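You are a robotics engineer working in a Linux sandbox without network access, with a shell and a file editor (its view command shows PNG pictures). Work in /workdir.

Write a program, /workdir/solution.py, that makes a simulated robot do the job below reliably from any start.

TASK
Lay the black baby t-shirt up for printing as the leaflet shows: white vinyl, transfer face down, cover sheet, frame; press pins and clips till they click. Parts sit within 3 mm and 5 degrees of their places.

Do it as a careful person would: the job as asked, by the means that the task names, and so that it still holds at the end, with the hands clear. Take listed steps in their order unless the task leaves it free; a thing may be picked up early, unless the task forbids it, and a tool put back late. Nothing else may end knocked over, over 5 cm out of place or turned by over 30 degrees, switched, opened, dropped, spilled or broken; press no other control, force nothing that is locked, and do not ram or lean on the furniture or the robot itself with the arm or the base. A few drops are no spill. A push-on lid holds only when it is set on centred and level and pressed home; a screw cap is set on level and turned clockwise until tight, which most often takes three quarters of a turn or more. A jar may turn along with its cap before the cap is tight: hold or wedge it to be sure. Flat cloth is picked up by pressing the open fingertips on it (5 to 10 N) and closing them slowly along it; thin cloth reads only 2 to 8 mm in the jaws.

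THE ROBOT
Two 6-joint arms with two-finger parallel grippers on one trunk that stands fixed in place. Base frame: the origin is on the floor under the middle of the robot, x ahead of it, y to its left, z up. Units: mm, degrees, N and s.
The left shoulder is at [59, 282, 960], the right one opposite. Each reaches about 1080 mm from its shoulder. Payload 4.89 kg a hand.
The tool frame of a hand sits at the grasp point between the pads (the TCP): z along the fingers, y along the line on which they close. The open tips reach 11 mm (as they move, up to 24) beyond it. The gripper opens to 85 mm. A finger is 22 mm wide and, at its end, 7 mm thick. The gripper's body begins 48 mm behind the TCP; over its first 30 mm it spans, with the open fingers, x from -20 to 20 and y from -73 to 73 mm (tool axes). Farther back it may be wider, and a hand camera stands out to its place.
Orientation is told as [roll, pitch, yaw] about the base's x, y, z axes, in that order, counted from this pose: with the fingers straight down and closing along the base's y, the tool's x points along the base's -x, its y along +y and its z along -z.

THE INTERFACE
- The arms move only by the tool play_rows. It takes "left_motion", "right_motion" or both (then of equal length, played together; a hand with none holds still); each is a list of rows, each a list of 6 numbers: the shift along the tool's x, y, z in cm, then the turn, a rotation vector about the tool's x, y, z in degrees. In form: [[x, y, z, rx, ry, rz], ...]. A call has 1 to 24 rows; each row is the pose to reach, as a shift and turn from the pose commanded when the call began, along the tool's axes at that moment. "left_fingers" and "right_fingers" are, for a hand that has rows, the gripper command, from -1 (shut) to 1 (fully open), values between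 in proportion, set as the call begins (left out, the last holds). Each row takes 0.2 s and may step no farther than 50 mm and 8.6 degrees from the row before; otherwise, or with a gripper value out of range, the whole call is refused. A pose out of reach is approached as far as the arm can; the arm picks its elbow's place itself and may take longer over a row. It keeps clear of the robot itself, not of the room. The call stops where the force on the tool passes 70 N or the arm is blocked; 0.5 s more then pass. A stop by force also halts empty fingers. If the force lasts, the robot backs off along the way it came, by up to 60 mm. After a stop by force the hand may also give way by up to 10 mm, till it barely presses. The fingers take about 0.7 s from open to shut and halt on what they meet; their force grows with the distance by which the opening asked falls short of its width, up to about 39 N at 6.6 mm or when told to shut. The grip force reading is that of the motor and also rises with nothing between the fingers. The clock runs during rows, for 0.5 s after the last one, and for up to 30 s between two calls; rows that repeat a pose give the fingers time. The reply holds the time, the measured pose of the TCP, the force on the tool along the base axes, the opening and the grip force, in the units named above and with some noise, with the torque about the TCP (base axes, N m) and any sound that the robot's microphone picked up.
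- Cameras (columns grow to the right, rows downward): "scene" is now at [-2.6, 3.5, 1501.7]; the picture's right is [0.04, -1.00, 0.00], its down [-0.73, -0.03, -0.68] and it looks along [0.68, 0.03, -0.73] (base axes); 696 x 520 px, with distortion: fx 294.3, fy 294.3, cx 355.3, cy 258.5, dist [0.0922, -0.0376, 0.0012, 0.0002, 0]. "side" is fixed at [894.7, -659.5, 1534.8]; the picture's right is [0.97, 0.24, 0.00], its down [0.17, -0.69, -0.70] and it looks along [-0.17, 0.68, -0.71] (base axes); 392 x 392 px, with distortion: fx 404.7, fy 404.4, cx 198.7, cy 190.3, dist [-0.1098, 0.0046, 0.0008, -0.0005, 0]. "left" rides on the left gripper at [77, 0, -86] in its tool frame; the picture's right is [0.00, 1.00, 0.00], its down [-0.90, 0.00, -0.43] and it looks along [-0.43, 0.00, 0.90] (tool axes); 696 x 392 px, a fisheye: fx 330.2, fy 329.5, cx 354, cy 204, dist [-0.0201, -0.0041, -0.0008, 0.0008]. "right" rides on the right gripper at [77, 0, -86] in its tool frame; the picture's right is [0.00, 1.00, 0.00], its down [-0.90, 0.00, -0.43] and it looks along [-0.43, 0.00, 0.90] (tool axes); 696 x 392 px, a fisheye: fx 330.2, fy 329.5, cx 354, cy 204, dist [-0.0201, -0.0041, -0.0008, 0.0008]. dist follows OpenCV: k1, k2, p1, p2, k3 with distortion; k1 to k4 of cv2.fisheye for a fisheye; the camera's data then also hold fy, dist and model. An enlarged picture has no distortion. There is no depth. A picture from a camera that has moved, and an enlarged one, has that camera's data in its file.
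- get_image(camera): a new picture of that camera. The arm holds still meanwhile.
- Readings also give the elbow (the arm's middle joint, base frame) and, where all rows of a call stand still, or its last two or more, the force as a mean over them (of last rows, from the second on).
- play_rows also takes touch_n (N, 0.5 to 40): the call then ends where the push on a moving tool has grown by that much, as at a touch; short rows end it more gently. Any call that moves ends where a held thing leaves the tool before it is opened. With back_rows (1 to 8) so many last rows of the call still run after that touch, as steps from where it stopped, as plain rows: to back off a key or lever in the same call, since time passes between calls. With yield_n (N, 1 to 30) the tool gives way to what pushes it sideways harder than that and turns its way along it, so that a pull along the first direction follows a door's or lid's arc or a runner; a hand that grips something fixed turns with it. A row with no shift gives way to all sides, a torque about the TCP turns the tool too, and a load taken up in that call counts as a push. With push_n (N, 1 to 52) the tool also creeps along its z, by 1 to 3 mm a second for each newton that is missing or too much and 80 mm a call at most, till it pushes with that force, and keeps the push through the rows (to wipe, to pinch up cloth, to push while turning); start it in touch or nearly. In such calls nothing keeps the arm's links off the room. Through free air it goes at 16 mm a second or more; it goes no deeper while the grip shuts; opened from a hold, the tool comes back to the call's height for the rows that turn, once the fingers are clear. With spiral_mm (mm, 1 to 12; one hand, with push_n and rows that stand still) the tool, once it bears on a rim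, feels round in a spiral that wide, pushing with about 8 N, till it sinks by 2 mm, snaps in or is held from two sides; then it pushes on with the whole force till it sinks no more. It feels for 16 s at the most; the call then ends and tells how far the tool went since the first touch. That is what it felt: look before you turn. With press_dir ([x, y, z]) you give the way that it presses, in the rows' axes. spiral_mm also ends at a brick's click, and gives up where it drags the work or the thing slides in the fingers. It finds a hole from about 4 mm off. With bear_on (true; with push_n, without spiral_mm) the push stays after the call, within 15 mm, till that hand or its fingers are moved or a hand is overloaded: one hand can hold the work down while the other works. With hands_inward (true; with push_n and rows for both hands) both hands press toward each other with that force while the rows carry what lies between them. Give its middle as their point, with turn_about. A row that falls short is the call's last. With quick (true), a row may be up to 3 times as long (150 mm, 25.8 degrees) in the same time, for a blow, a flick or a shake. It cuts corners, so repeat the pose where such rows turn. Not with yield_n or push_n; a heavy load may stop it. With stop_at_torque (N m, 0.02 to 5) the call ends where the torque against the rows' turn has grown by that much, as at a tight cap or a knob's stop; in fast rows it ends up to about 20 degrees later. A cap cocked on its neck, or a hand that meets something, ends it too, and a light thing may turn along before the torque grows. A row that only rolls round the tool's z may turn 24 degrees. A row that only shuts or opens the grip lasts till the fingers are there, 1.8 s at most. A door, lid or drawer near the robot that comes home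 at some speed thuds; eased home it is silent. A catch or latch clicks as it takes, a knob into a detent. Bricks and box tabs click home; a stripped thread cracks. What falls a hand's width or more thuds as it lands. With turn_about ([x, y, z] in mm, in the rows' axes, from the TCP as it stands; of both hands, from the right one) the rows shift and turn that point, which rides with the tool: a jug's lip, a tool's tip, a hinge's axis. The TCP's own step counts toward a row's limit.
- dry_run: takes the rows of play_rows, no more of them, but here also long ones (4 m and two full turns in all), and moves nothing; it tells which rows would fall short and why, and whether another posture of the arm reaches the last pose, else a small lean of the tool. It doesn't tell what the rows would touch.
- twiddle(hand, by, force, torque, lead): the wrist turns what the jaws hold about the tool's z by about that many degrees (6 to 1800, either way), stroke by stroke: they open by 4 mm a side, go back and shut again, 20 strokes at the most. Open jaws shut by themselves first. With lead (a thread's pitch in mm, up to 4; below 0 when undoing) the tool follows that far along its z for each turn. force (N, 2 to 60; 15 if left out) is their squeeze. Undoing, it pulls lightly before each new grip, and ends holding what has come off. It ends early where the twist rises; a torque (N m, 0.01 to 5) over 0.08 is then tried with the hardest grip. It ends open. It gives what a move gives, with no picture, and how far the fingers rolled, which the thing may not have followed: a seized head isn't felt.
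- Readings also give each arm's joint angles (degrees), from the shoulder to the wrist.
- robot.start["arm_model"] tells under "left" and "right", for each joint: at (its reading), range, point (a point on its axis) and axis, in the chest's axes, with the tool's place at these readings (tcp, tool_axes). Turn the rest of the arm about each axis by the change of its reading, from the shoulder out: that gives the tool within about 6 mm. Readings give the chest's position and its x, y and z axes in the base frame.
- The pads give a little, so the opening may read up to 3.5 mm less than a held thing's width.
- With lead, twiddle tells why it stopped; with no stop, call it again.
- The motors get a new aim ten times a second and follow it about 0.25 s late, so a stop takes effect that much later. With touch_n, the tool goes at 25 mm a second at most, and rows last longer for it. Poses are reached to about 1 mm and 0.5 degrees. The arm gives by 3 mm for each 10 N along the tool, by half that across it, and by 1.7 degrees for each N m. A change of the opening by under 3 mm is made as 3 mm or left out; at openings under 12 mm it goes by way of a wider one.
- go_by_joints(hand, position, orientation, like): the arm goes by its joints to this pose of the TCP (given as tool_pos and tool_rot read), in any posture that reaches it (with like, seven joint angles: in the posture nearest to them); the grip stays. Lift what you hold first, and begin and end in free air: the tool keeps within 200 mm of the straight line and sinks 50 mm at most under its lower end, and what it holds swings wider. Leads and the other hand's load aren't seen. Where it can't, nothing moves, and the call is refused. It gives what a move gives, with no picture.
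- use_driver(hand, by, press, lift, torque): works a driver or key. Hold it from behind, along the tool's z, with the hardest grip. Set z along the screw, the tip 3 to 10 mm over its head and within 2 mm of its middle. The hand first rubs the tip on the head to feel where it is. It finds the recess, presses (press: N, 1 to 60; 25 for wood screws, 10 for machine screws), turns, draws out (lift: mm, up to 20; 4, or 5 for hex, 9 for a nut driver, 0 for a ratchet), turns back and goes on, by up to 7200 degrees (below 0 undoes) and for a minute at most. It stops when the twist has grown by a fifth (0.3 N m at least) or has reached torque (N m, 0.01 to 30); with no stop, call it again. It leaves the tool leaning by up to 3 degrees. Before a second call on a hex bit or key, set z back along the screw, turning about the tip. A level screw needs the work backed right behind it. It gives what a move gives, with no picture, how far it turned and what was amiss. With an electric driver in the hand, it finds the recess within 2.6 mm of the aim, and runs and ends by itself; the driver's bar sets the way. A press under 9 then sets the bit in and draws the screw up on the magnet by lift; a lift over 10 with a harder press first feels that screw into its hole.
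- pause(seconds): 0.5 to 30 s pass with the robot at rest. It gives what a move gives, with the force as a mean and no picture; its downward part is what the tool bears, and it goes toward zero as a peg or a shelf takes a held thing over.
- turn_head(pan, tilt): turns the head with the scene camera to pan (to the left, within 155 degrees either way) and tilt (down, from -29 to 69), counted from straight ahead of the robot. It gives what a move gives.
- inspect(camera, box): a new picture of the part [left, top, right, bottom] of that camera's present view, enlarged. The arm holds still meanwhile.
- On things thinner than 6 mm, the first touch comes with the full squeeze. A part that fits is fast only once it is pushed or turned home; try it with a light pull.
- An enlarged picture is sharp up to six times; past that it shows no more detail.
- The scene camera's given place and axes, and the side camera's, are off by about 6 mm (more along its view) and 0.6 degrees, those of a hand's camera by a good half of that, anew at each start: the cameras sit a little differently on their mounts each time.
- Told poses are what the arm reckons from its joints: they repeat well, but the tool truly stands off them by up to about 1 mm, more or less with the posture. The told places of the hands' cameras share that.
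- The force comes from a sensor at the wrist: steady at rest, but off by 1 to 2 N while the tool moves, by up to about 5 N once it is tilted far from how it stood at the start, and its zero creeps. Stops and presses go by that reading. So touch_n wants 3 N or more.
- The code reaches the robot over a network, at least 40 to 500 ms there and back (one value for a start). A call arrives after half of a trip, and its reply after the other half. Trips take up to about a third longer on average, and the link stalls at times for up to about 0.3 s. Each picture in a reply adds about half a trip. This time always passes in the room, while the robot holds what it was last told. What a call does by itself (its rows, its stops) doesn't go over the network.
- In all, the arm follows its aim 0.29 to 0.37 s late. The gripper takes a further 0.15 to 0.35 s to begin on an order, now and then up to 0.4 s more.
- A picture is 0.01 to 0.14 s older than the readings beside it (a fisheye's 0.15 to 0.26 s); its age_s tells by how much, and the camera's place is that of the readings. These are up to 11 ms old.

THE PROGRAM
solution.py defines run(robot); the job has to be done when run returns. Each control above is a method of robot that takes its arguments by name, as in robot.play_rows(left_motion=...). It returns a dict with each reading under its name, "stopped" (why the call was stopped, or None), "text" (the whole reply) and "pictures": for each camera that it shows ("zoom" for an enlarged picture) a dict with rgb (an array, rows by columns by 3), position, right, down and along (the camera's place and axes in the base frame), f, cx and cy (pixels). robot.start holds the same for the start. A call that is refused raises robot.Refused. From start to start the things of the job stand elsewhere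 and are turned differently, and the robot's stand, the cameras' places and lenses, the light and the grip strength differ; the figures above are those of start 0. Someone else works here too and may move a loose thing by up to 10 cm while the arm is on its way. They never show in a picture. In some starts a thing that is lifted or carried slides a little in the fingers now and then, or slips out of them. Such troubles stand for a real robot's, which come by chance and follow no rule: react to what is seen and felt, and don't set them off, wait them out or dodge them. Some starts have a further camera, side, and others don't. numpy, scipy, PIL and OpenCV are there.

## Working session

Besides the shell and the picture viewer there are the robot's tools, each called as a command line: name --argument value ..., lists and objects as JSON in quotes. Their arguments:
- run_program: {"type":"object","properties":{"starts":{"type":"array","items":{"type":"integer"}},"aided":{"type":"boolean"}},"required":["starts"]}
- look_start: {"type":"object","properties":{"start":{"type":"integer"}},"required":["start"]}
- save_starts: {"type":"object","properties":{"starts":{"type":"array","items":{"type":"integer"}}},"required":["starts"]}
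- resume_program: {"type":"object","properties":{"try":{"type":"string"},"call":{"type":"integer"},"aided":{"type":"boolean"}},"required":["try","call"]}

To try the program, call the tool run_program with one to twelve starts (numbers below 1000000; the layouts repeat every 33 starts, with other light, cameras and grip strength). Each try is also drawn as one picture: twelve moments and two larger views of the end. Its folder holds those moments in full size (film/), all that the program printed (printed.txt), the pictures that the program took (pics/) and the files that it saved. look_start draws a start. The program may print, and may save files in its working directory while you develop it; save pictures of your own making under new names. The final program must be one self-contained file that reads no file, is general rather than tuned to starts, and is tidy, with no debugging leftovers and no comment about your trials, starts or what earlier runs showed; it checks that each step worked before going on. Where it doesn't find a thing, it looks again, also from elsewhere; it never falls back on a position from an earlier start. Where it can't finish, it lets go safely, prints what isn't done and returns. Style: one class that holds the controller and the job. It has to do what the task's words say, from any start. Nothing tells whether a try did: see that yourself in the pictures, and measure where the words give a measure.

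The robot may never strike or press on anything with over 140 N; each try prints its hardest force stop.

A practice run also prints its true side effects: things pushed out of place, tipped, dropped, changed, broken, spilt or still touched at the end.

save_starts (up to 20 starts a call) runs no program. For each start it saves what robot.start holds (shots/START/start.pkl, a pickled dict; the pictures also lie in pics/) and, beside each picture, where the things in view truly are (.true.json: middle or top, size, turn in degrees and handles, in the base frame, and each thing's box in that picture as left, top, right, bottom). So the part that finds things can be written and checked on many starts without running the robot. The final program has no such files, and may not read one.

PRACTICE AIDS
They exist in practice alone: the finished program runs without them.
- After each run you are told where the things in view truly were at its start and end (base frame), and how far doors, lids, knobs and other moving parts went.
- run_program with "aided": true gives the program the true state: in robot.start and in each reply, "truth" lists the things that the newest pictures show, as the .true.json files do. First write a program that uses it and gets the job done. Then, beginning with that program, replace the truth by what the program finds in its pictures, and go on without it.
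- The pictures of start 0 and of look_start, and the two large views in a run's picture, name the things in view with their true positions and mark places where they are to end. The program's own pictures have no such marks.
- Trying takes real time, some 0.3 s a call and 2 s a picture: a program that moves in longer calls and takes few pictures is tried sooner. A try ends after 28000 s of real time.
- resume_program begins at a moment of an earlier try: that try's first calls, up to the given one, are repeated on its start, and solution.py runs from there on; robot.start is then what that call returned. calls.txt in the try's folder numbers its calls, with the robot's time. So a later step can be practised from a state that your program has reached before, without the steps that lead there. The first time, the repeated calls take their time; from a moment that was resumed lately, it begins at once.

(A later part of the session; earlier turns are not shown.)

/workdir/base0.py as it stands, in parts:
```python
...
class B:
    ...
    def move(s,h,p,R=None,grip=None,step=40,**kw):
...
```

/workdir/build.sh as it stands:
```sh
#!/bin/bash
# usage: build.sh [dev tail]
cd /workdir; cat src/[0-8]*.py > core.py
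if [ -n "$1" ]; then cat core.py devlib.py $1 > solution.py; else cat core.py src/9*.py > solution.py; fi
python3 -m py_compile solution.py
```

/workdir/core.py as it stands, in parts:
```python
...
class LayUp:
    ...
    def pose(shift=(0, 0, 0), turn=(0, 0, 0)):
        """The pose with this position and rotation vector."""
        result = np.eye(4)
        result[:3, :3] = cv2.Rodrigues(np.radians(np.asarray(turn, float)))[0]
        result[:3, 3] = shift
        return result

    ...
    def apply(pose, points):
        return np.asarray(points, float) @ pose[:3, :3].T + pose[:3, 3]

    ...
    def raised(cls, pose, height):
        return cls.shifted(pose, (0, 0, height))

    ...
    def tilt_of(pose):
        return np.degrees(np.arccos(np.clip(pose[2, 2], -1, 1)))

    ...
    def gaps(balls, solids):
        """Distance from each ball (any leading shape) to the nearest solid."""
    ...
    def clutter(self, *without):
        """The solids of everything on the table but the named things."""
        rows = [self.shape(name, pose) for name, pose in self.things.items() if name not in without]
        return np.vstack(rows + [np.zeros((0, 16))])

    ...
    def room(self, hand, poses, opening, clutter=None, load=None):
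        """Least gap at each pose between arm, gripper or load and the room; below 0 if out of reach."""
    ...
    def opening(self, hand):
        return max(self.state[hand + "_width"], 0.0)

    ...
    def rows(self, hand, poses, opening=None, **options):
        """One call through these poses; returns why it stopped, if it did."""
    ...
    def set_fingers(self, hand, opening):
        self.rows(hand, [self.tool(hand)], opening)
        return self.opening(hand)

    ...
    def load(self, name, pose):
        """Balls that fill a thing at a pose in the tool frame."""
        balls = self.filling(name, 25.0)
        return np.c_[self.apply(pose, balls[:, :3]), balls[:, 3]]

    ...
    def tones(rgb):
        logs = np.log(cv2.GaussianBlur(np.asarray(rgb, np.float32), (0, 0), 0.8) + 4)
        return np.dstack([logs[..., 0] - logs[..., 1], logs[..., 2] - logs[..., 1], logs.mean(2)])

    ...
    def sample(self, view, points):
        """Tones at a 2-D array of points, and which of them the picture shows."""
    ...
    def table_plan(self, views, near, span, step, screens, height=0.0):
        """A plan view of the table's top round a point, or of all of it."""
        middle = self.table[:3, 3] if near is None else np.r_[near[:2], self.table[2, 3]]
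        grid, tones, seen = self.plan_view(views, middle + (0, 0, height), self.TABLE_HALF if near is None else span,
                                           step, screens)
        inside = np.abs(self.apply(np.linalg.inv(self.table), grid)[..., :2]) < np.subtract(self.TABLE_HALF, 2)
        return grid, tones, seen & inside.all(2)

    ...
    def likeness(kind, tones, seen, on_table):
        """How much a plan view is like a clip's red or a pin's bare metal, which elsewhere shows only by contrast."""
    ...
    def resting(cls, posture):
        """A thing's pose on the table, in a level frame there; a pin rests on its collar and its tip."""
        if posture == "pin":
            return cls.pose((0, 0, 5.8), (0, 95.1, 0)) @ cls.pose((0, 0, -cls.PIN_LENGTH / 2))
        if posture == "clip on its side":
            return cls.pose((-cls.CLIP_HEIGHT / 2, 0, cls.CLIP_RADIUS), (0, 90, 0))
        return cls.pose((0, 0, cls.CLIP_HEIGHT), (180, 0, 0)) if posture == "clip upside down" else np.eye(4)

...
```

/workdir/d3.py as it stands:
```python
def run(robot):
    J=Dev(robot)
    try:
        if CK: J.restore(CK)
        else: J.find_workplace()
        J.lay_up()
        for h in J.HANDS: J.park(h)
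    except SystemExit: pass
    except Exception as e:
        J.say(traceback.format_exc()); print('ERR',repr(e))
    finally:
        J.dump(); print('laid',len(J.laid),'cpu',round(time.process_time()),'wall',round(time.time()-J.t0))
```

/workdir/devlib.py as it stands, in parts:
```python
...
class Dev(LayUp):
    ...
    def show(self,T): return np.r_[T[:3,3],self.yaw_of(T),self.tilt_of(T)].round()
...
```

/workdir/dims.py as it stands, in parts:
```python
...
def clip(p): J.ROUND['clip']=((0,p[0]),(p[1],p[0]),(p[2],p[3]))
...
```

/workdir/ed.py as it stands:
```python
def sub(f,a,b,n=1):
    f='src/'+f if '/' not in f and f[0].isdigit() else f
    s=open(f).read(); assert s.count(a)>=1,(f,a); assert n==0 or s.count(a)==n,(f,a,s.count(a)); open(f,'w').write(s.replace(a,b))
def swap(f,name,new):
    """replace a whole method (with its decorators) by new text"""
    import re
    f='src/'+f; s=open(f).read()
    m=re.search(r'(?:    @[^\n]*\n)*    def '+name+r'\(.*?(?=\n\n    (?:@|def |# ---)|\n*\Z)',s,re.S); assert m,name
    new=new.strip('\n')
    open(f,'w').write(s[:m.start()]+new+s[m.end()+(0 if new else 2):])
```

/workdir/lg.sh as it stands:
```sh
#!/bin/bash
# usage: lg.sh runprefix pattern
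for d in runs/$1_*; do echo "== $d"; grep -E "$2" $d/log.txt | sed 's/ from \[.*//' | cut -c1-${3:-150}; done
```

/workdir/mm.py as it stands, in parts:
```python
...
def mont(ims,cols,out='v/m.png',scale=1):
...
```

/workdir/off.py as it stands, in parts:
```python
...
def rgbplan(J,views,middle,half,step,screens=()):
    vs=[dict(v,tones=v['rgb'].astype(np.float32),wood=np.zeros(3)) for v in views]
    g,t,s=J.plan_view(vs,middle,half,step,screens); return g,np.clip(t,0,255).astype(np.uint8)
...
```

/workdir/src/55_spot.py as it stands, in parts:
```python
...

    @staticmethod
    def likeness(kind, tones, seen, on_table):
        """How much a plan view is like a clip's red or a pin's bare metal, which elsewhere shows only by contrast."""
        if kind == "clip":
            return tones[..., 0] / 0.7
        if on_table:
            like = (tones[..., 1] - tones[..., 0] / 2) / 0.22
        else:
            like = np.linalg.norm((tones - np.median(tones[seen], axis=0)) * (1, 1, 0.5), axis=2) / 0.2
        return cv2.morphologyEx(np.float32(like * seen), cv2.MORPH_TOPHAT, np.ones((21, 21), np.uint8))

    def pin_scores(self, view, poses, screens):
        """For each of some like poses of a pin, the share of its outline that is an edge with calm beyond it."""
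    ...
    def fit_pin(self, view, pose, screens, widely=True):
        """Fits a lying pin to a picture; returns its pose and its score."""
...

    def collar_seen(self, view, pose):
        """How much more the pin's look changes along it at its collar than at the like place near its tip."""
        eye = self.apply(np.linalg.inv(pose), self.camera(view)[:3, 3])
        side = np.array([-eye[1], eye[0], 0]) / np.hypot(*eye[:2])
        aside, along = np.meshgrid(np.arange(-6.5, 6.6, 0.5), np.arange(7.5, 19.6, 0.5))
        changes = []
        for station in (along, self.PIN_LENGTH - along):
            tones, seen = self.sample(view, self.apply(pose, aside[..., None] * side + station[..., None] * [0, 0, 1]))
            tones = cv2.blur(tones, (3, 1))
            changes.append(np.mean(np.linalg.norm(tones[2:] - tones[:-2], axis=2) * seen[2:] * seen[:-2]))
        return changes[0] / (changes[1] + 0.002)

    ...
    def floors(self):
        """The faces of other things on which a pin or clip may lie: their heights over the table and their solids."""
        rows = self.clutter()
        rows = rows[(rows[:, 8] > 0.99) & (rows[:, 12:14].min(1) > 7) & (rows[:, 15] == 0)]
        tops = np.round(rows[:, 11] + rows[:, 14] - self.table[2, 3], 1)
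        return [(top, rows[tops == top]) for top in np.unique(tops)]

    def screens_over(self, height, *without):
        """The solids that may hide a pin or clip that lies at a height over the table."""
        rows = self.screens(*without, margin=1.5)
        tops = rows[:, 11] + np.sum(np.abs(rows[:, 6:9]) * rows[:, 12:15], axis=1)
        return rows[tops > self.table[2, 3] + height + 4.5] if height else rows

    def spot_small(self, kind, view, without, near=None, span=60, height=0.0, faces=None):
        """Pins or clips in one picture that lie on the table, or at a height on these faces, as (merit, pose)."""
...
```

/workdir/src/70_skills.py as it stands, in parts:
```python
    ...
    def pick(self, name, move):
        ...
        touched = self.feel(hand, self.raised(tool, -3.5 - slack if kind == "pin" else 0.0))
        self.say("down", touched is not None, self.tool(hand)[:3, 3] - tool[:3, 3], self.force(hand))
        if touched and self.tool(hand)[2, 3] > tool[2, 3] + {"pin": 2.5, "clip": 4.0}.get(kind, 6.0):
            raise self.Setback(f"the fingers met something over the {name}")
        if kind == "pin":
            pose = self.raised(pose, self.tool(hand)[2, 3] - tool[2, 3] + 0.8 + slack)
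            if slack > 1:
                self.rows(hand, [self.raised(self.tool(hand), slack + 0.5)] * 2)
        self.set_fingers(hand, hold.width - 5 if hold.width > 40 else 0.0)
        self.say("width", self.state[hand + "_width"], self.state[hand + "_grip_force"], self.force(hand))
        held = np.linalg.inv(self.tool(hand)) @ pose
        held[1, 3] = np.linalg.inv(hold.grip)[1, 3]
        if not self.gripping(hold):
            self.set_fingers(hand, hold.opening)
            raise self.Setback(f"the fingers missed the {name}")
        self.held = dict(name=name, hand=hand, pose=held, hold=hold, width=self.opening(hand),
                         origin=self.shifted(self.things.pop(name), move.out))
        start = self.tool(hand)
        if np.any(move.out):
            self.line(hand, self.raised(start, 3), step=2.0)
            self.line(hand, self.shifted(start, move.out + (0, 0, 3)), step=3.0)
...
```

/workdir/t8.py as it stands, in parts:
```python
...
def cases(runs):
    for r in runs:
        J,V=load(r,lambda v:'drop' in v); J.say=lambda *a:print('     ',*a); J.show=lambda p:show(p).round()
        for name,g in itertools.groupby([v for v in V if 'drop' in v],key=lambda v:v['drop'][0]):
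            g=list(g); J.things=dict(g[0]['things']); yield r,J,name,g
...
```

```bash
cd /workdir; ./lg.sh 034 "INJECT|SETBACK|dropped|MOVE (clip|pin)|pushed|on top|true-model (clip|pin)|>>.*(force|stop)" 150 | awk '/INJECT|force/{p=7} /==/{print} p>0{print; p--}' | cut -c1-150 | head -120
```

```text
== runs/034_start80
[358 t=800] INJECT clip 2 0.62
[359 t=801] dropped at [825.  42. 800. -90.   0.]
[380 t=838] on top False 53.2 -1.6883913377168938
[383 t=846]       true-model clip 4 [0.5 0.2 0.2] tilt 0 0 yaw -60.0 0
[383 t=846] MOVE clip 4 lay right lean -0.0 w 16.0 out [0. 0. 0.]
[408 t=905] pushed True [ 0.03  0.08 -0.62  0.23 -0.16 -0.18] 15.6
[416 t=916]       true-model clip 1 [-0.   0.4  0.2] tilt 0 0 yaw -133.0 0
[426 t=940] INJECT clip 1 1.06
[427 t=942] dropped at [ 777. -163.  770.   -0.    0.]
[427 t=942] SETBACK the clip 1 left the fingers
[430 t=946]       true-model clip 1 [ 0.8 -1.5  0.2] tilt 0 0 yaw -132.0 0
[430 t=946] MOVE clip 1 lay right lean 40.0 w 16.0 out [-0. -6.  0.]
[436 t=965]    >> stops so far: 1, the hardest at 70 N | stopped in row 1 (right hand): the force on the tool passed its limit at 70 N (the readings a
[437 t=967]    >> stops so far: 1, the hardest at 70 N 85.2 26.0
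[437 t=967] SETBACK the fingers missed the clip 1
[438 t=969]    >> stops so far: 1, the hardest at 70 N 85.2 26.0
[439 t=972]    >> stops so far: 1, the hardest at 70 N 85.2 85.2
[440 t=972]       true-model clip 1 [-0.4  0.6  0.2] tilt 0 0 yaw -123.0 0
[440 t=972] MOVE clip 1 lay right lean 10.0 w 16.0 out [-0. -4.  0.]
[451 t=995] INJECT clip 1 0.99
[452 t=996]    >> stops so far: 1, the hardest at 70 N 85.2 25.7
[452 t=996] dropped at [ 762. -164.  770.    0.    0.]
[452 t=996] SETBACK the clip 1 left the fingers
[453 t=998]    >> stops so far: 1, the hardest at 70 N 85.2 25.7
[454 t=1000]    >> stops so far: 1, the hardest at 70 N 85.2 85.2
[456 t=1005]    >> stops so far: 1, the hardest at 70 N 85.2 85.2
[471 t=1036] INJECT clip 1 0.45
[472 t=1038]    >> stops so far: 1, the hardest at 70 N 85.2 26.4
[472 t=1038] dropped at [ 796. -196.  755.  125.   90.]
[472 t=1038] SETBACK the clip 1 left the fingers
[473 t=1040]    >> stops so far: 1, the hardest at 70 N 85.2 26.4
[474 t=1042]    >> stops so far: 1, the hardest at 70 N 85.2 85.2
[476 t=1047]    >> stops so far: 1, the hardest at 70 N 85.2 85.2
== runs/034_start81
[118 t=259] INJECT pin 1 0.23
[119 t=261] dropped at [660. -73. 770.  95.  62.]
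[119 t=261] SETBACK the pin 1 left the fingers
[124 t=269]       true-model pin 1 [-0.2 -0.7 -0. ] tilt 95 95 yaw 21.0 92
[124 t=269] MOVE pin 1 shift left lean -0.0 w 47.0 out [0. 0. 0.]
[148 t=333]       true-model pin 1 [ 1.8  0.  -0. ] tilt 95 95 yaw 5.0 98
[148 t=333] MOVE pin 1 shift left lean 0.0 w 47.0 out [0. 0. 0.]
[177 t=416] INJECT pin 1 0.84
[178 t=418] dropped at [727. -83. 788. 113.  13.]
[187 t=444] on top False 0.2 -3.722683325022558
[188 t=446] SETBACK the pin 1 did not click
[199 t=508] SETBACK the pin 1 is not where it was
[251 t=763]       true-model pin 1 [-0.1  2.  -0. ] tilt 95 95 yaw 180.0 179
[251 t=763] MOVE pin 1 shift right lean -0.0 w 47.0 out [0. 0. 0.]
[261 t=786] INJECT pin 1 1.07
[262 t=787] dropped at [711. 162. 778. 150.  95.]
[262 t=787] SETBACK the pin 1 left the fingers
[268 t=799]       true-model pin 1 [-0.1 -0.2 -0. ] tilt 95 95 yaw 96.0 150
[268 t=799] MOVE pin 1 lay left lean 40.0 w 8.0 out [0. 0. 0.]
[297 t=867] pushed True [-0.35  0.97  0.8   0.05 -0.7   0.08] 8.1
[301 t=873] SETBACK the pin 2 was not found
== runs/034_start82
== runs/034_start83
[114 t=275] INJECT pin 1 0.13
[115 t=277] dropped at [616. -66. 771.  61.  72.]
[115 t=277] SETBACK the pin 1 left the fingers
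[118 t=280]       true-model pin 1 [ 0.1 -0.3 -0.5] tilt 95 95 yaw -23.0 61
[118 t=280] MOVE pin 1 lay right lean -40.0 w 8.0 out [0. 0. 0.]
[141 t=333] pushed True [-0.58 -0.36  3.52 -0.18 -0.4  -0.22] 7.9
[147 t=342]       true-model pin 2 [ 0.2 -0.2 -0.5] tilt 95 95 yaw -84.0 -86
[259 t=587] INJECT vinyl 0.86
[260 t=589] dropped at [732. -49. 802. -90.   0.]
[260 t=589] SETBACK the vinyl left the fingers
[373 t=816]       true-model clip 4 [-0.8 -1.3 -0.7] tilt 0 0 yaw 126.0 0
[373 t=816] MOVE clip 4 lay left lean 0.0 w 16.0 out [0. 0. 0.]
[385 t=850] INJECT clip 4 0.63
[386 t=851] dropped at [635.  25. 801. -43.   0.]
[386 t=851] SETBACK the clip 4 left the fingers
[388 t=853]       true-model clip 4 [-0.3  1.5 -0.7] tilt 0 0 yaw 76.0 0
[390 t=863]       true-model clip 1 [-0.3  1.3 -0.7] tilt 0 0 yaw -13.0 0
[390 t=863] MOVE clip 1 lay right lean -0.0 w 16.0 out [0. 0. 0.]
[402 t=895] INJECT clip 1 1.14
[403 t=896] dropped at [678.  88. 758. -19.   0.]
[403 t=896] SETBACK the clip 1 left the fingers
[412 t=920]       true-model clip 1 [-0. -0. -0.] tilt 90 90 yaw 12.0 102
[414 t=928]       true-model clip 4 [-0.4  1.4 -0.7] tilt 0 0 yaw 76.0 0
[414 t=928] MOVE clip 4 lay left lean 0.0 w 16.0 out [0. 0. 0.]
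[423 t=949]    >> stopped in row 8 (left hand): the held thing left the tool; the commanded pose is now the measured one 0.0 85.2
[442 t=996] INJECT clip 2 0.15
[443 t=997] dropped at [664.  70. 771.   0.   0.]
[443 t=997] SETBACK the clip 2 left the fingers
[446 t=1002]       true-model clip 2 [-1.1 -1.3 -0.7] tilt 0 0 yaw 118.0 0
[446 t=1002] MOVE clip 2 lay right lean 0.0 w 16.0 out [0. 0. 0.]
[467 t=1058] pushed True [ 0.26 -0.98  0.25  0.1   0.02 -0.15] 15.6
[478 t=1082]       true-model clip 4 [ 0.4  0.6 -0.4] tilt 90 90 yaw 118.0 30
```

```bash
cd /workdir && echo 80; awk -F'[][ ]' '$2>=430 && $2<=440' runs/034_start80/log.txt | cut -c1-330; echo 82; grep -v "   pin\|   cand\|   clip" runs/034_start82/log.txt | sed -n 5,70p | cut -c1-200; echo 81; awk -F'[][ ]' '$2>=124 && $2<=255' runs/034_start81/log.txt | grep -v "==\|   pin\|   clip" | cut -c1-220 | head -50
```

```text
80
[430 t=946]    clip [ 759. -158.  720.    0.    0.] [[-0.0], [-0.84]]
[430 t=946]       true-model clip 1 [ 0.8 -1.5  0.2] tilt 0 0 yaw -132.0 0
[430 t=946] == c15 11
[430 t=946] MOVE clip 1 lay right lean 40.0 w 16.0 out [-0. -6.  0.] from [ 759. -158.  720.    0.    0.] goal [ 825. -142.  769.   30.    0.]
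[433 t=956] remeasure clip 1 1.0 [ 0.92 -1.05 -0.    0.    0.    0.  ]
[435 t=964] down False [ 0.25 -0.3   0.31] [-2.8  0.6  1.1]
[436 t=965]    >> stops so far: 1, the hardest at 70 N | stopped in row 1 (right hand): the force on the tool passed its limit at 70 N (the readings are from after the stop); the commanded pose is now the measured one 85.2 0.0
[436 t=965] width 0.0 38.1 [-2.4 -1.9  4.6]
[437 t=967]    >> stops so far: 1, the hardest at 70 N 85.2 26.0
[437 t=967] SETBACK the fingers missed the clip 1
[438 t=969]    >> stops so far: 1, the hardest at 70 N 85.2 26.0
[438 t=969] == c16 11
[439 t=972]    >> stops so far: 1, the hardest at 70 N 85.2 85.2
[440 t=972]    clip [ 762. -161.  720.    0.    0.] [[-0.0], [-0.84]]
[440 t=972]       true-model clip 1 [-0.4  0.6  0.2] tilt 0 0 yaw -123.0 0
[440 t=972] == c17 11
[440 t=972] MOVE clip 1 lay right lean 10.0 w 16.0 out [-0. -4.  0.] from [ 762. -161.  720.    0.    0.] goal [ 825. -142.  769.   45.    0.]
82
[54 t=129] == c1 0
[58 t=151]       true-model pad [-0.2  0.7 -0.6] tilt 0 0 yaw -89.0 -89
[58 t=151] MOVE pad lay right lean 40.0 w 3.0 out [0. 0. 0.] from [776. 163. 721. -89.   0.] goal [782. -50. 744. -90.   0.]
[63 t=169] remeasure pad 0.86 [-0.34 -0.55  0.43 -0.   -0.   -0.04]
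[66 t=178] down False [ 0.29  0.14 -0.48] [-1.  -2.3  0.5]
[67 t=179] width 3.2 39.3 [-0.7 -2.4  0.7]
[69 t=184] lifted 3.2 [-1.2 -2.4 -0.9] [0.22, -0.14, -0.1]
[70 t=184] hold 0.99 [-0.99  0.58  0.08  0.17 -0.4  -0.36]
[70 t=184]       true-model pad [-0.1 -0.2 -2.3] tilt 0 0 yaw -89.0 -89
[72 t=188] hold 0.95 [ 0.17  0.03 -0.35 -0.06  0.04  0.05]
[72 t=188]       true-model pad [ 0.1 -0.4 -1.5] tilt 1 0 yaw -90.0 -90
[72 t=188] platen 0.81 [ 0.2   0.    0.22 -0.   -0.   -0.04]
[74 t=190] hold 0.85 [ 0.37  0.1   0.86  0.18  0.63 -0.01]
[74 t=190]       true-model pad [ 0.4  0.1 -2.3] tilt 1 1 yaw -90.0 -90
[74 t=190] platen 0.93 [-0.33 -0.29  0.28 -0.    0.   -0.02]
[79 t=200] laid [-1.02  0.18  1.77 -0.02  0.27 -0.21] [-0.8 -2.1  0.9]
[84 t=208] rests 0.88 [-0.59 -0.18  1.17 -0.14 -0.14  0.03] 1.5
[84 t=208]       true-model pad [-0.1 -0.1 -0.5] tilt 0 0 yaw -90.0 -90
[84 t=208] == c2 1
[89 t=225]       true-model pin 2 [ 0.2  0.3 -0.2] tilt 95 95 yaw -69.0 -69
[89 t=225] MOVE pin 2 lay right lean 45.0 w 8.0 out [0. 0. 0.] from [675. 302. 728. -69.  95.] goal [ 782. -123.  731.   90.    0.]
[94 t=245] remeasure pin 2 0.5 [ 0.  0. -0. -0. -0.  0.]
[99 t=258] down False [ 0.27  0.23 -1.42] [-1.4 -2.8  3.4]
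[100 t=260] width 8.0 44.0 [-1.  -2.1  4.7]
[102 t=264] lifted 8.0 [-1.  -2.5  0.1] [0.18, -0.03, -0.16]
[118 t=301]    >> heard: snap 85.2 8.0
[118 t=301]    push 0@8.0 5@8.0 5@6.5 8@5.4 11@5.0 13@4.2 10@1.5
[118 t=301] pushed True [-0.17 -0.62  1.59 -0.12 -0.3  -0.29] 8.0
[123 t=309] == c3 2
[125 t=313]       true-model pin 1 [ 0.9 -0.2 -0.2] tilt 95 95 yaw 39.0 38
[125 t=313] MOVE pin 1 shift left lean -0.0 w 13.0 out [0. 0. 0.] from [662.  16. 728.  38.  95.] goal [640.  24. 728. -90.  95.]
[130 t=331] remeasure pin 1 0.05 [ 0.21  3.55 -2.33  7.04 -0.    0.63]
[130 t=331] SETBACK the pin 1 is not where it was
[131 t=334]    >> heard: thud, thud, thud 21.6 85.2
[131 t=334] == c4 2
[140 t=355] SETBACK the pin 1 is not where it was
[140 t=355] == c5 2
[155 t=396] stock ['pin 1'] {'shirt': [999.0, 160.0], 'vinyl': [850.0, -281.0], 'transfer': [989.0, -272.0], 'cover': [697.0, -264.0], 'frame': [961.0, -56.0], 'block': [650.0, 165.0], 'platen': [782.
[171 t=470] stock ['pin 1'] {'shirt': [999.0, 160.0], 'vinyl': [850.0, -281.0], 'transfer': [989.0, -272.0], 'cover': [697.0, -264.0], 'frame': [961.0, -56.0], 'block': [650.0, 165.0], 'platen': [782.
[188 t=548] stock [] {'shirt': [999.0, 160.0], 'vinyl': [850.0, -281.0], 'transfer': [989.0, -272.0], 'cover': [697.0, -264.0], 'frame': [961.0, -56.0], 'block': [650.0, 165.0], 'platen': [782.0, -50.
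[188 t=548] == c6 2
[199 t=607] SETBACK the pin 1 is not where it was
[199 t=607] == c7 2
[214 t=654] stock ['pin 1'] {'shirt': [999.0, 160.0], 'vinyl': [850.0, -281.0], 'transfer': [989.0, -272.0], 'cover': [697.0, -264.0], 'frame': [961.0, -56.0], 'block': [651.0, 165.0], 'platen': [782.
[230 t=728] stock ['pin 1'] {'shirt': [999.0, 160.0], 'vinyl': [850.0, -280.0], 'transfer': [989.0, -272.0], 'cover': [697.0, -264.0], 'frame': [961.0, -56.0], 'block': [651.0, 165.0], 'platen': [782.
[246 t=803] stock [] {'shirt': [999.0, 160.0], 'vinyl': [850.0, -280.0], 'transfer': [989.0, -272.0], 'cover': [697.0, -264.0], 'frame': [962.0, -56.0], 'block': [650.0, 165.0], 'platen': [782.0, -50.
[246 t=803] == c8 2
[257 t=863] SETBACK the pin 1 is not where it was
[257 t=863] == c9 2
[272 t=914] stock ['pin 1'] {'shirt': [999.0, 160.0], 'vinyl': [850.0, -280.0], 'transfer': [989.0, -272.0], 'cover': [697.0, -264.0], 'frame': [961.0, -56.0], 'block': [650.0, 165.0], 'platen': [782.
[288 t=988] stock ['pin 1'] {'shirt': [999.0, 160.0], 'vinyl': [850.0, -280.0], 'transfer': [989.0, -272.0], 'cover': [697.0, -264.0], 'frame': [961.0, -56.0], 'block': [650.0, 165.0], 'platen': [782.
[304 t=1064] stock [] {'shirt': [999.0, 160.0], 'vinyl': [850.0, -280.0], 'transfer': [989.0, -272.0], 'cover': [697.0, -264.0], 'frame': [962.0, -56.0], 'block': [650.0, 165.0], 'platen': [782.0, -50
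[304 t=1064] == c10 2
[315 t=1117] SETBACK the pin 1 is not where it was
[315 t=1117] == c11 2
[330 t=1164] stock ['pin 1'] {'shirt': [999.0, 160.0], 'vinyl': [850.0, -280.0], 'transfer': [989.0, -272.0], 'cover': [697.0, -264.0], 'frame': [961.0, -56.0], 'block': [651.0, 165.0], 'platen': [782
[346 t=1238] stock ['pin 1'] {'shirt': [999.0, 160.0], 'vinyl': [850.0, -280.0], 'transfer': [989.0, -272.0], 'cover': [697.0, -264.0], 'frame': [961.0, -56.0], 'block': [651.0, 165.0], 'platen': [782
[362 t=1314] stock [] {'shirt': [999.0, 160.0], 'vinyl': [850.0, -280.0], 'transfer': [989.0, -272.0], 'cover': [697.0, -264.0], 'frame': [961.0, -56.0], 'block': [650.0, 165.0], 'platen': [782.0, -50
[362 t=1314] == c12 2
[373 t=1370] SETBACK the pin 1 is not where it was
[373 t=1370] Traceback (most recent call last):
  File "solution.py", line 2246, in run
    J.lay_up()
    ~~~~~~~~^^
  File "solution.py", line 2159, in lay_up
    self.advance(self.kind(self.loose()[0]))
81
[124 t=269]       true-model pin 1 [-0.2 -0.7 -0. ] tilt 95 95 yaw 21.0 92
[124 t=269] MOVE pin 1 shift left lean -0.0 w 47.0 out [0. 0. 0.] from [647. -47. 728.  92.  95.] goal [616. -29. 728. -90.  95.]
[129 t=285] remeasure pin 1 0.59 [ 0.23  0.3  -2.62  0.   -0.    0.  ]
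[131 t=293] down True [-0.12 -0.   -2.68] [-0.4  0.8  0.6]
[133 t=296] width 42.0 0.1 [0.  0.1 0.2]
[135 t=299] lifted 42.0 [ 0.   0.3 -0.3] [-0.07, 0.03, 0.03]
[139 t=313] set down [-0.54 -0.33  0.43]
[148 t=333]    cand 0.0 1.77 [649.24  54.95 726.01]
[148 t=333]       true-model pin 1 [ 1.8  0.  -0. ] tilt 95 95 yaw 5.0 98
[148 t=333] MOVE pin 1 shift left lean 0.0 w 47.0 out [0. 0. 0.] from [653.  32. 728.  98.  95.] goal [616. -29. 728. -90.  95.]
[150 t=342] remeasure pin 1 0.61 [ 0.21 -1.   -2.36 -0.    0.    0.  ]
[153 t=351] down True [ 0.31 -0.44 -2.78] [-0.4  0.3  1.3]
[155 t=353] width 47.3 22.7 [0.  0.1 0.1]
[157 t=357] lifted 47.3 [ 0.3  0.3 -0.2] [-0.06, 0.06, 0.03]
[161 t=371] set down [0.18 0.04 0.13]
[165 t=378]       true-model pin 1 [-0.8 -0.5 -0. ] tilt 95 95 yaw 177.0 -90
[165 t=378] MOVE pin 1 lay right lean -40.0 w 8.0 out [0. 0. 0.] from [615. -27. 728. -90.  95.] goal [733. -76. 731.  90.   0.]
[170 t=394] remeasure pin 1 0.52 [-0.09 -0.65  0.97  0.1  -0.    0.01]
[172 t=401] down True [ 0.11 -0.08 -0.83] [ 1.9 -1.   1.1]
[173 t=403] width 7.6 39.2 [ 1.6 -0.9  1.3]
[175 t=406] lifted 7.6 [ 1.6 -0.6 -0.4] [0.07, 0.18, 0.12]
[177 t=416] INJECT pin 1 0.84
[178 t=418] dropped at [727. -83. 788. 113.  13.]
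[187 t=444]    push
[187 t=444] on top False 0.2 -3.722683325022558
[188 t=446] SETBACK the pin 1 did not click
[192 t=453]    cand 28.0 1.07 [802.63 -63.18 754.01]
[197 t=481]    cand 28.0 1.11 [802.63 -63.18 754.01]
[197 t=481]    cand 28.0 1.07 [725.52 -66.93 754.01]
[197 t=481]    cand 28.0 1.12 [797.36 -67.46 754.01]
[199 t=508]    cand 22.0 1.08 [ 814.98 -108.52  748.01]
[199 t=508]    cand 28.0 1.11 [802.63 -63.18 754.01]
[199 t=508]    cand 28.0 1.07 [725.52 -66.93 754.01]
[199 t=508]    cand 28.0 1.19 [797.36 -67.46 754.01]
[199 t=508]    cand 28.0 1.21 [794.45 -69.3  754.01]
[199 t=508] SETBACK the pin 1 is not where it was
[216 t=580]    cand 12.1 0.99 [924.88 182.37 738.11]
[216 t=580]    cand 28.0 1.03 [693.96  66.28 754.01]
[216 t=580]    cand 28.0 1.12 [799.98  66.48 754.01]
[216 t=580]    cand 28.0 1.25 [737.01  66.45 754.01]
[216 t=580]    cand 28.0 1.26 [743.75  66.27 754.01]
[216 t=580]    cand 28.0 1.09 [799.75  66.45 754.01]
[216 t=580]    cand 28.0 1.05 [692.86  61.64 754.01]
[216 t=580]    cand 28.0 1.01 [712.46  61.65 754.01]
[216 t=580]    cand 28.0 1.02 [692.73  61.64 754.01]
[216 t=580]    cand 28.0 1.07 [753.59 -62.95 754.01]
[216 t=580]    cand 28.0 1.29 [801.57 -67.65 754.01]
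[216 t=580]    cand 28.0 1.14 [737.84 -66.94 754.01]
[216 t=580]    cand 28.0 1.26 [801.69 -67.66 754.01]
[216 t=580] stock ['pin 2'] {'shirt': [974.0, 246.0], 'vinyl': [796.0, -221.0], 'transfer': [936.0, -221.0], 'cover': [657.0, -211.0], 'frame': [889.0, 20.0], 'block': [600.0, 213.0], 'platen': [733.0, -3.0], 'clip 1': [
```

```bash
cd /workdir && cat mm.py | head -20; cat > t16.py <<'EOF'
from t8 import *
ims=[]
J,V=load('034_start82',lambda v:False)
for v in V:
    if 124<=v['n']<=141:
        print(v['n'],v['hand'],v['tag'][-3:],[x['centre'] for x in v['truth'] if x['name']=='register pin'], v['tool'][:3,3]); ims.append(v['rgb'])
J,V=load('034_start81',lambda v:False)
for v in V:
    if 189<=v['n']<=199:
        print(v['n'],v['hand'],[(x['centre'],x['tilt'],x['yaw']) for x in v['truth'] if x['name']=='register pin']); ims.append(v['rgb'])
ims=[cv2.resize(i,(400,400)) for i in ims[:3]+ims[-4:-1]]
cv2.imwrite('v/m.png',np.vstack([np.hstack(ims[:3]),np.hstack(ims[3:])])[...,::-1])
EOF
python3 t16.py; sed -n 120,135p runs/034_start82/calls.txt | cut -c1-160
```

```text
import sys,numpy as np,cv2
from PIL import Image
def mont(ims,cols,out='v/m.png',scale=1):
    ims=[np.array(Image.open(i).convert('RGB')) if isinstance(i,str) else i for i in ims]
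    ims=[np.dstack([i]*3) if i.ndim==2 else i for i in ims]
    if scale!=1: ims=[cv2.resize(i,None,fx=scale,fy=scale,interpolation=cv2.INTER_AREA if scale<1 else cv2.INTER_CUBIC) for i in ims]
    H=max(i.shape[0] for i in ims);W=max(i.shape[1] for i in ims)
    rows=(len(ims)+cols-1)//cols
    M=np.zeros((rows*H,cols*W,3),np.uint8)
    for k,i in enumerate(ims): M[k//cols*H:k//cols*H+i.shape[0],k%cols*W:k%cols*W+i.shape[1]]=i
    Image.fromarray(M).save(out)
if __name__=='__main__':
    mont(sys.argv[3:],int(sys.argv[1]),scale=float(sys.argv[2]))
125 right ['locate', 'look', 'picture'] [[681.0, 30.0, 726.0], [782.0, -123.0, 757.0]] [698.5  71.3 851.8]
130 left ['come_over', 'remeasure', 'picture'] [[551.0, 6.0, 72.0], [782.0, -123.0, 757.0]] [679.1  29.6 795. ]
133 left ['locate', 'look', 'picture'] [[281.0, -53.0, 6.0], [782.0, -123.0, 757.0]] [719.6  51.4 852.4]
136 left ['locate', 'look', 'picture'] [[281.0, -53.0, 6.0], [782.0, -123.0, 757.0]] [699.8  60.2 888. ]
138 left ['locate', 'look', 'picture'] [[281.0, -53.0, 6.0], [782.0, -123.0, 757.0]] [653.3  81.  902.5]
140 left ['locate', 'look', 'picture'] [[281.0, -53.0, 6.0], [782.0, -123.0, 757.0]] [622.6  32.9 901.1]
190 left [([696.0, -68.0, 752.0], 79, -153.0), ([741.0, 119.0, 726.0], 95, 180.0)]
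192 left [([696.0, -68.0, 752.0], 79, -153.0), ([741.0, 119.0, 726.0], 95, 180.0)]
197 right [([696.0, -68.0, 752.0], 79, -153.0), ([741.0, 119.0, 726.0], 95, 180.0)]
199 right [([696.0, -68.0, 752.0], 79, -153.0), ([741.0, 119.0, 726.0], 95, 180.0)]
120 304.0 s play_rows
121 305.5 s play_rows
122 307.1 s play_rows
123 309.2 s play_rows
124 312.9 s play_rows
125 313.2 s inspect
126 319.6 s play_rows
127 323.6 s play_rows
128 327.4 s play_rows
129 331.1 s play_rows
130 331.4 s inspect
131 333.8 s play_rows
132 336.1 s play_rows
133 336.3 s inspect
134 340.2 s play_rows
135 343.8 s play_rows
```

View /workdir/v/m.png

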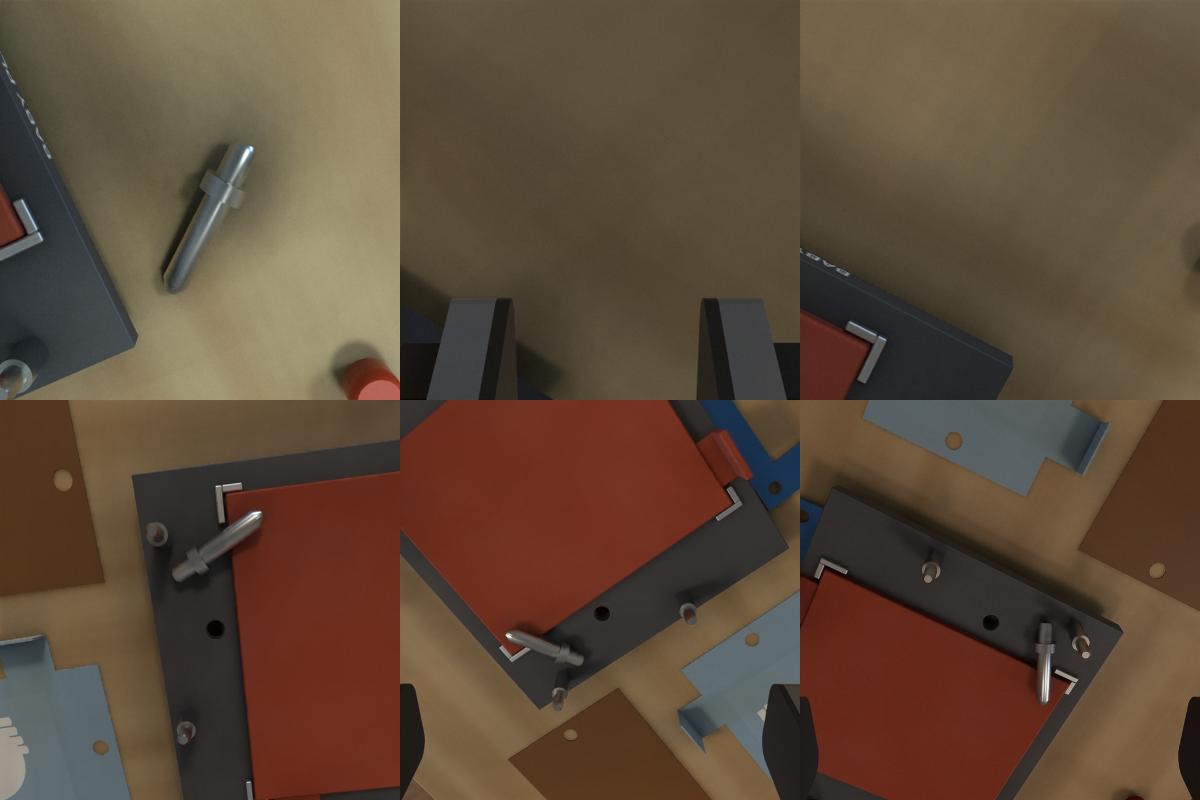

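```bash
cd /workdir && cat > t16.py <<'EOF'
from t8 import *
J,V=load('034_start80',lambda v:v['n']==433); v=[v for v in V if v['n']==433][0]
J.things=dict(v['things']); J.laid=v['laid']; name='clip 1'; cl=J.clutter(name); pose=J.things[name]
T=J.raised(v['tool'],-50); print(show(T@J.DOWN),T[:3,:3], J.apply(np.linalg.inv(J.things['platen']),pose[:3,3]), J.apply(np.linalg.inv(J.things['platen']),T[:3,3]))
for o in (26,21,16,8,0): print(o,J.room('right',[T],float(o),cl))
cv2.imwrite('v/m.png',cv2.resize(v['rgb'],(500,500))[...,::-1])
EOF
python3 t16.py
```

```text
[ 759.   -176.7   749.5   -89.76   39.9 ] [[-0.    1.   -0.  ]
 [ 0.77  0.    0.64]
 [ 0.64 -0.   -0.77]] [108.2  -22.29 -22.  ] [126.41 -22.52   7.73]
26 [0.87]
21 [0.71]
16 [0.62]
8 [0.63]
0 [0.81]
```

View /workdir/v/m.png

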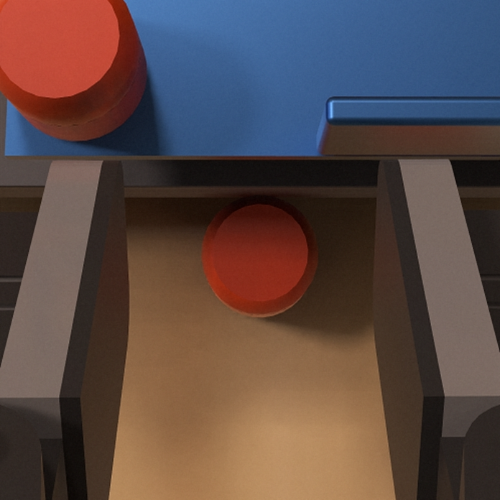

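```bash
cd /workdir && cp -r src src_bak3 && cat > e1.py <<'EOF'
from ed import *
sub('70_skills.py','''self.set_fingers(hand, hold.width - 5 if hold.width > 40 else 0.0)''','''self.set_fingers(hand, self.squeeze(hold))''')
swap('70_skills.py','gripping','''
    @staticmethod
    def squeeze(hold):
        """The opening to ask for: shut, but less hard on a pin's round ends."""
        return hold.width - 5 if hold.width > 40 else 0.0

    def gripping(self, hold):
        """Whether the fingers' opening fits a hold."""
        return max(0.35 * hold.width, hold.width - 7, self.squeeze(hold) + 1.5 * (hold.width > 40)) < self.opening(hold.hand) < hold.width + 3
''')
sub('70_skills.py','''        return max(0.35 * hold.width, hold.width - 7, self.squeeze(hold) + 1.5 * (hold.width > 40)) < self.opening(hold.hand) < hold.width + 3
''','''        least = hold.width - 3.5 if self.squeeze(hold) else max(0.35 * hold.width, hold.width - 7)
        return least < self.opening(hold.hand) < hold.width + 3
''')
sub('55_spot.py','''            like = np.linalg.norm((tones - np.median(tones[seen], axis=0)) * (1, 1, 0.5), axis=2) / 0.2
''','''            ground = np.where(seen[..., None], tones, np.median(tones[seen], axis=0))
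            ground = (cv2.medianBlur(np.uint8(np.clip(ground * 60 + 128, 0, 255)), 31) - 127.5) / 60
            like = np.linalg.norm((tones - ground) * (1, 1, 0.5), axis=2) / 0.2
''')
sub('55_spot.py','''        return rows[tops > self.table[2, 3] + height + 4.5] if height else rows''','''        return rows[tops > self.table[2, 3] + height + 7] if height else rows''')
sub('55_spot.py','''    def collar_seen(self''','''    def poise_pin(self, views, pose, screens):
        """Narrows random poses of a pin, also aslant, down to what several pictures show; returns it and its score."""
        lying, random = self.resting("pin"), np.random.default_rng(0)
        frame, origin = pose @ np.linalg.inv(lying), self.platen[views[0]["hand"]]
        mean, spread = np.zeros(5), np.diag([2, 1.5, 2.5, 8, 3.0]) ** 2
        for _ in range(9):
            moves = random.multivariate_normal(mean, spread, 250)
            moves[len(moves) // 2] = mean
            poses = frame @ np.array([self.pose(move[:3], (0, *move[3:])) for move in moves]) @ lying
            scores = np.mean([self.pin_scores(view, self.platen[view["hand"]] @ np.linalg.inv(origin) @ poses, screens)
                              for view in views], axis=0)
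            best = moves[np.argsort(-scores)[:20]]
            mean, spread = best.mean(0), 0.7 * np.cov(best.T) + 0.3 * spread
        return poses[scores.argmax()], scores.max()

    def collar_seen(self''')
EOF
python3 e1.py; ./build.sh d3.py; cat > t15.py <<'EOF'
from t8 import *
def cands(J,name,views,near,span):
    truth=[(x['centre'],x['tilt']) for v in views for x in v['truth'] if x['name']=='register pin']
    t0=time.time(); out=[]
    for (height,faces),view in itertools.product([(0.0,None)]+J.floors(),views):
        screens=J.screens_over(height,name)
        for m,pose in J.spot_small('pin',view,(name,),near,span,height,faces):
            middle=J.middle(name,pose); col=J.collar_seen(view,pose)
            others=[o for o in views if o is not view and J.sample(o,middle[None,None])[1].all()]
            d,tilt=min([(np.linalg.norm(t-middle),tl) for t,tl in truth],default=(-1,0))
            if not others or (col<1.3 and d>8): continue
            p,s=J.poise_pin([view]+others,pose,screens); d2=min(np.linalg.norm(t-J.middle(name,p)) for t,_ in truth)
            out.append((d<8,m+2*s,'  %s %.1f h %.1f m %.2f own %.2f col %.1f wide %.2f | s %.2f d %.1f tilt %d/%d col %.1f'%('T' if d<8 else 'f',d,height,m,J.fit_pin(view,pose,screens,False)[1],col,max(J.fit_pin(o,pose,screens)[1] for o in others),s,d2,J.tilt_of(p),tilt,J.collar_seen(view,p))))
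    for k in (True,False):
        for o in sorted([o for o in out if o[0]==k],reverse=True)[:2 if k else 1]: print(o[2])
    print('   n',len(out),round(time.time()-t0))
for r,J,name,g in cases([f'029_start{s}' for s in (66,68,71,74)]):
    if 'pin' not in name: continue
    J.say=lambda *a:None; print(r,name); near=J.middle(name,g[0]['drop'][1]); J.things[name]=g[0]['drop'][1]
    cands(J,name,g[:3],near,130)
for run,name,spans in (('034_start81','pin 1',((189,192),(189,199))),('032_start70','pin 1',((171,174),(195,200),(205,211),(212,216))),('032_start51','pin 2',((98,103),)),('032_start52','pin 1',((106,112),))):
  for a,b in spans:
    J,V=load(run,lambda v:a<=v['n']<=b); V=[v for v in V if a<=v['n']<=b]; J.say=lambda *a:None; J.things=dict(V[0]['things']); J.laid=V[0]['laid']
    print(run,a,name,len(V)); cands(J,name,V,J.middle(name,J.things[name]),130)
EOF
python3 t15.py 2>&1 | cut -c1-150
```

```text
029_start66 pin 2
  T 0.9 h 0.0 m 0.77 own 0.35 col 2.5 wide 0.28 | s 0.26 d 1.2 tilt 94/95 col 2.5
  T 7.1 h 0.0 m 0.68 own 0.18 col 1.1 wide 0.19 | s 0.15 d 5.8 tilt 93/95 col 1.0
   n 2 8
029_start66 pin 1
  T 1.3 h 22.0 m 0.81 own 0.53 col 2.9 wide 0.55 | s 0.50 d 0.7 tilt 94/95 col 2.8
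  T 1.3 h 22.0 m 0.71 own 0.55 col 2.4 wide 0.53 | s 0.50 d 0.6 tilt 94/95 col 2.5
   n 4 12
029_start68 pin 2
  T 2.0 h 22.0 m 0.83 own 0.54 col 3.9 wide 0.60 | s 0.52 d 1.6 tilt 94/95 col 3.8
  T 1.5 h 22.0 m 0.75 own 0.47 col 3.5 wide 0.60 | s 0.51 d 1.5 tilt 94/95 col 3.6
   n 4 13
029_start68 pin 1
  T 0.2 h 0.8 m 0.90 own 0.56 col 4.0 wide 0.60 | s 0.56 d 0.4 tilt 94/95 col 4.0
  T 1.2 h 0.8 m 0.88 own 0.51 col 6.2 wide 0.60 | s 0.56 d 0.9 tilt 94/95 col 6.2
   n 4 16
029_start71 pin 1
  T 0.5 h 22.0 m 0.82 own 0.55 col 3.7 wide 0.55 | s 0.52 d 1.1 tilt 93/95 col 3.7
  T 0.4 h 22.0 m 0.82 own 0.55 col 4.9 wide 0.58 | s 0.51 d 1.1 tilt 93/95 col 4.8
   n 3 17
029_start74 pin 1
  T 1.5 h 4.3 m 0.82 own 0.51 col 1.9 wide 0.58 | s 0.54 d 0.4 tilt 94/95 col 1.9
  T 1.5 h 4.3 m 0.75 own 0.56 col 2.1 wide 0.59 | s 0.54 d 0.5 tilt 94/95 col 2.1
   n 4 14
029_start74 pin 2
  T 0.8 h 22.0 m 0.70 own 0.38 col 1.9 wide 0.53 | s 0.42 d 0.7 tilt 94/95 col 1.9
  T 1.1 h 22.0 m 0.69 own 0.43 col 2.5 wide 0.53 | s 0.42 d 0.7 tilt 94/95 col 2.5
  f 9.2 h 22.0 m 0.56 own 0.15 col 1.5 wide 0.17 | s 0.14 d 9.0 tilt 90/95 col 1.4
   n 3 11
034_start81 189 pin 1 2
  f 106.8 h 28.0 m 0.58 own 0.26 col 2.4 wide 0.23 | s 0.29 d 110.7 tilt 88/79 col 2.2
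   n 1 12
034_start81 189 pin 1 4
  f 101.4 h 28.0 m 0.56 own 0.28 col 1.7 wide 0.34 | s 0.22 d 102.1 tilt 95/79 col 1.2
   n 6 35
032_start70 171 pin 1 2
   n 0 3
032_start70 195 pin 1 2
  T 1.5 h 0.0 m 0.88 own 0.22 col 1.9 wide 0.38 | s 0.29 d 1.2 tilt 94/95 col 1.9
  T 0.7 h 0.0 m 0.83 own 0.38 col 2.2 wide 0.22 | s 0.29 d 1.2 tilt 94/95 col 2.2
  f 118.1 h 22.0 m 0.61 own 0.23 col 1.6 wide 0.29 | s 0.24 d 119.5 tilt 92/95 col 1.4
   n 4 11
032_start70 205 pin 1 3
  T 2.3 h 0.0 m 0.59 own 0.37 col 3.9 wide 0.52 | s 0.41 d 2.3 tilt 92/95 col 4.1
   n 1 6
032_start70 212 pin 1 2
  T 0.5 h 0.0 m 0.77 own 0.43 col 4.8 wide 0.35 | s 0.33 d 5.7 tilt 103/95 col 4.0
  T 1.7 h 0.0 m 0.82 own 0.35 col 2.5 wide 0.44 | s 0.27 d 3.0 tilt 95/95 col 2.8
   n 2 5
032_start51 98 pin 2 3
  T 1.3 h 0.0 m 0.82 own 0.56 col 4.0 wide 0.46 | s 0.51 d 1.8 tilt 95/95 col 4.2
  T 1.2 h 0.0 m 0.78 own 0.46 col 3.3 wide 0.55 | s 0.51 d 1.8 tilt 95/95 col 3.4
  f 64.4 h 27.0 m 0.59 own 0.27 col 2.8 wide 0.28 | s 0.27 d 65.4 tilt 90/95 col 2.1
   n 3 13
032_start52 106 pin 1 2
  T 0.5 h 0.0 m 0.56 own 0.57 col 3.1 wide 0.38 | s 0.47 d 0.5 tilt 94/95 col 3.2
  f 38.9 h 14.0 m 0.58 own 0.31 col 3.1 wide 0.32 | s 0.30 d 37.0 tilt 90/95 col 3.0
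   n 5 15
```

```bash
cd /workdir && cat > t16.py <<'EOF'
from t8 import *
ims=[]
for run,a,b,name,tr in (('034_start81',189,199,'pin 1',(696,-68,752)),('032_start70',171,174,'pin 1',(738,36,749))):
    J,V=load(run,lambda v:a<=v['n']<=b); V=[v for v in V if a<=v['n']<=b]; J.say=print; J.things=dict(V[0]['things']); J.laid=V[0]['laid']
    print([(h,len(f)) for h,f in J.floors()])
    for v in V[:3]:
        h=22.0; faces=dict(J.floors())[h]; screens=J.screens_over(h,name)
        grid,tones,seen=J.table_plan([v],np.array(tr),60,1.0,screens,h); seen&=J.gaps(np.dstack([grid,np.zeros(seen.shape)]),faces)<6
        ev=seen*np.clip(4*J.likeness('pin',tones,seen,False)-2,-1,1)
        g,rgb=rgbplan(J,[v],grid[60,60],60,1.0)
        ims.append(np.vstack([rgb,np.uint8(np.dstack([ev]*3)*120+128)]))
        print(v['n']); J.spot_small('pin',v,(name,),np.array(tr),60,h,faces)
mont(ims,5,scale=2)
EOF
python3 t16.py
```

```text
[(np.float64(0.7), 2), (np.float64(1.4), 2), (np.float64(1.5), 2), (np.float64(2.4), 4), (np.float64(2.5), 3), (np.float64(12.0), 1), (np.float64(14.0), 1), (np.float64(22.0), 1), (np.float64(28.0), 1)]
190
   pin 22.0 0.47 0.6 [691.   -70.   742.21]
   pin 22.0 0.45 0.59 [692.   -70.   742.21]
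   pin 22.0 0.48 1.0 [ 732.   -108.    742.21]
   pin 22.0 0.38 0.79 [658.   -87.   742.21]
   pin 22.0 0.41 1.0 [ 716.   -108.    742.21]
   pin 22.0 0.49 1.0 [ 733.   -108.    742.21]
   pin 22.0 0.45 0.8 [658.   -57.   742.21]
   pin 22.0 0.45 0.8 [658.   -46.   742.21]
192
   pin 22.0 0.53 0.97 [659.   -57.   742.21]
   pin 22.0 0.5 1.0 [ 726.   -107.    742.21]
   pin 22.0 0.5 1.0 [ 721.   -107.    742.21]
   pin 22.0 0.58 1.0 [ 733.   -106.    742.21]
   pin 22.0 0.51 0.97 [659.   -84.   742.21]
   pin 22.0 0.52 0.97 [659.   -46.   742.21]
   pin 22.0 0.51 0.97 [659.   -33.   742.21]
   pin 22.0 0.49 1.0 [660.   -88.   742.21]
197
   pin 22.0 0.57 1.0 [ 716.   -106.    742.21]
   pin 22.0 0.52 1.0 [ 683.   -107.    742.21]
   pin 22.0 0.59 1.0 [ 724.   -106.    742.21]
   pin 22.0 0.62 1.0 [ 732.   -107.    742.21]
   pin 22.0 0.48 0.8 [658.   -33.   742.21]
   pin 22.0 0.61 1.0 [ 731.   -106.    742.21]
   pin 22.0 0.48 0.8 [658.   -45.   742.21]
   pin 22.0 0.47 0.99 [ 678.   -106.    742.21]
[(np.float64(0.3), 2), (np.float64(0.8), 2), (np.float64(1.1), 2), (np.float64(1.7), 4), (np.float64(2.6), 3), (np.float64(12.1), 1), (np.float64(14.0), 1), (np.float64(22.0), 1), (np.float64(26.8), 1)]
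172
   pin 22.0 0.53 0.6 [731.    27.   741.99]
   pin 22.0 0.42 0.52 [734.    30.   741.99]
   pin 22.0 0.48 0.52 [734.    30.   741.99]
   pin 22.0 0.45 0.78 [718.    53.   741.99]
   pin 22.0 0.38 0.66 [751.    42.   741.99]
   pin 22.0 0.32 0.76 [773.    53.   741.99]
   pin 22.0 0.53 0.6 [731.    27.   741.99]
   pin 22.0 0.33 0.65 [697.    53.   741.99]
174
   pin 22.0 0.53 0.94 [735.    29.   741.99]
   pin 22.0 0.46 0.97 [738.    31.   741.99]
   pin 22.0 0.48 0.99 [716.    54.   741.99]
   pin 22.0 0.42 0.49 [770.    42.   741.99]
   pin 22.0 0.53 0.94 [735.    29.   741.99]
   pin 22.0 0.49 0.97 [738.    31.   741.99]
```

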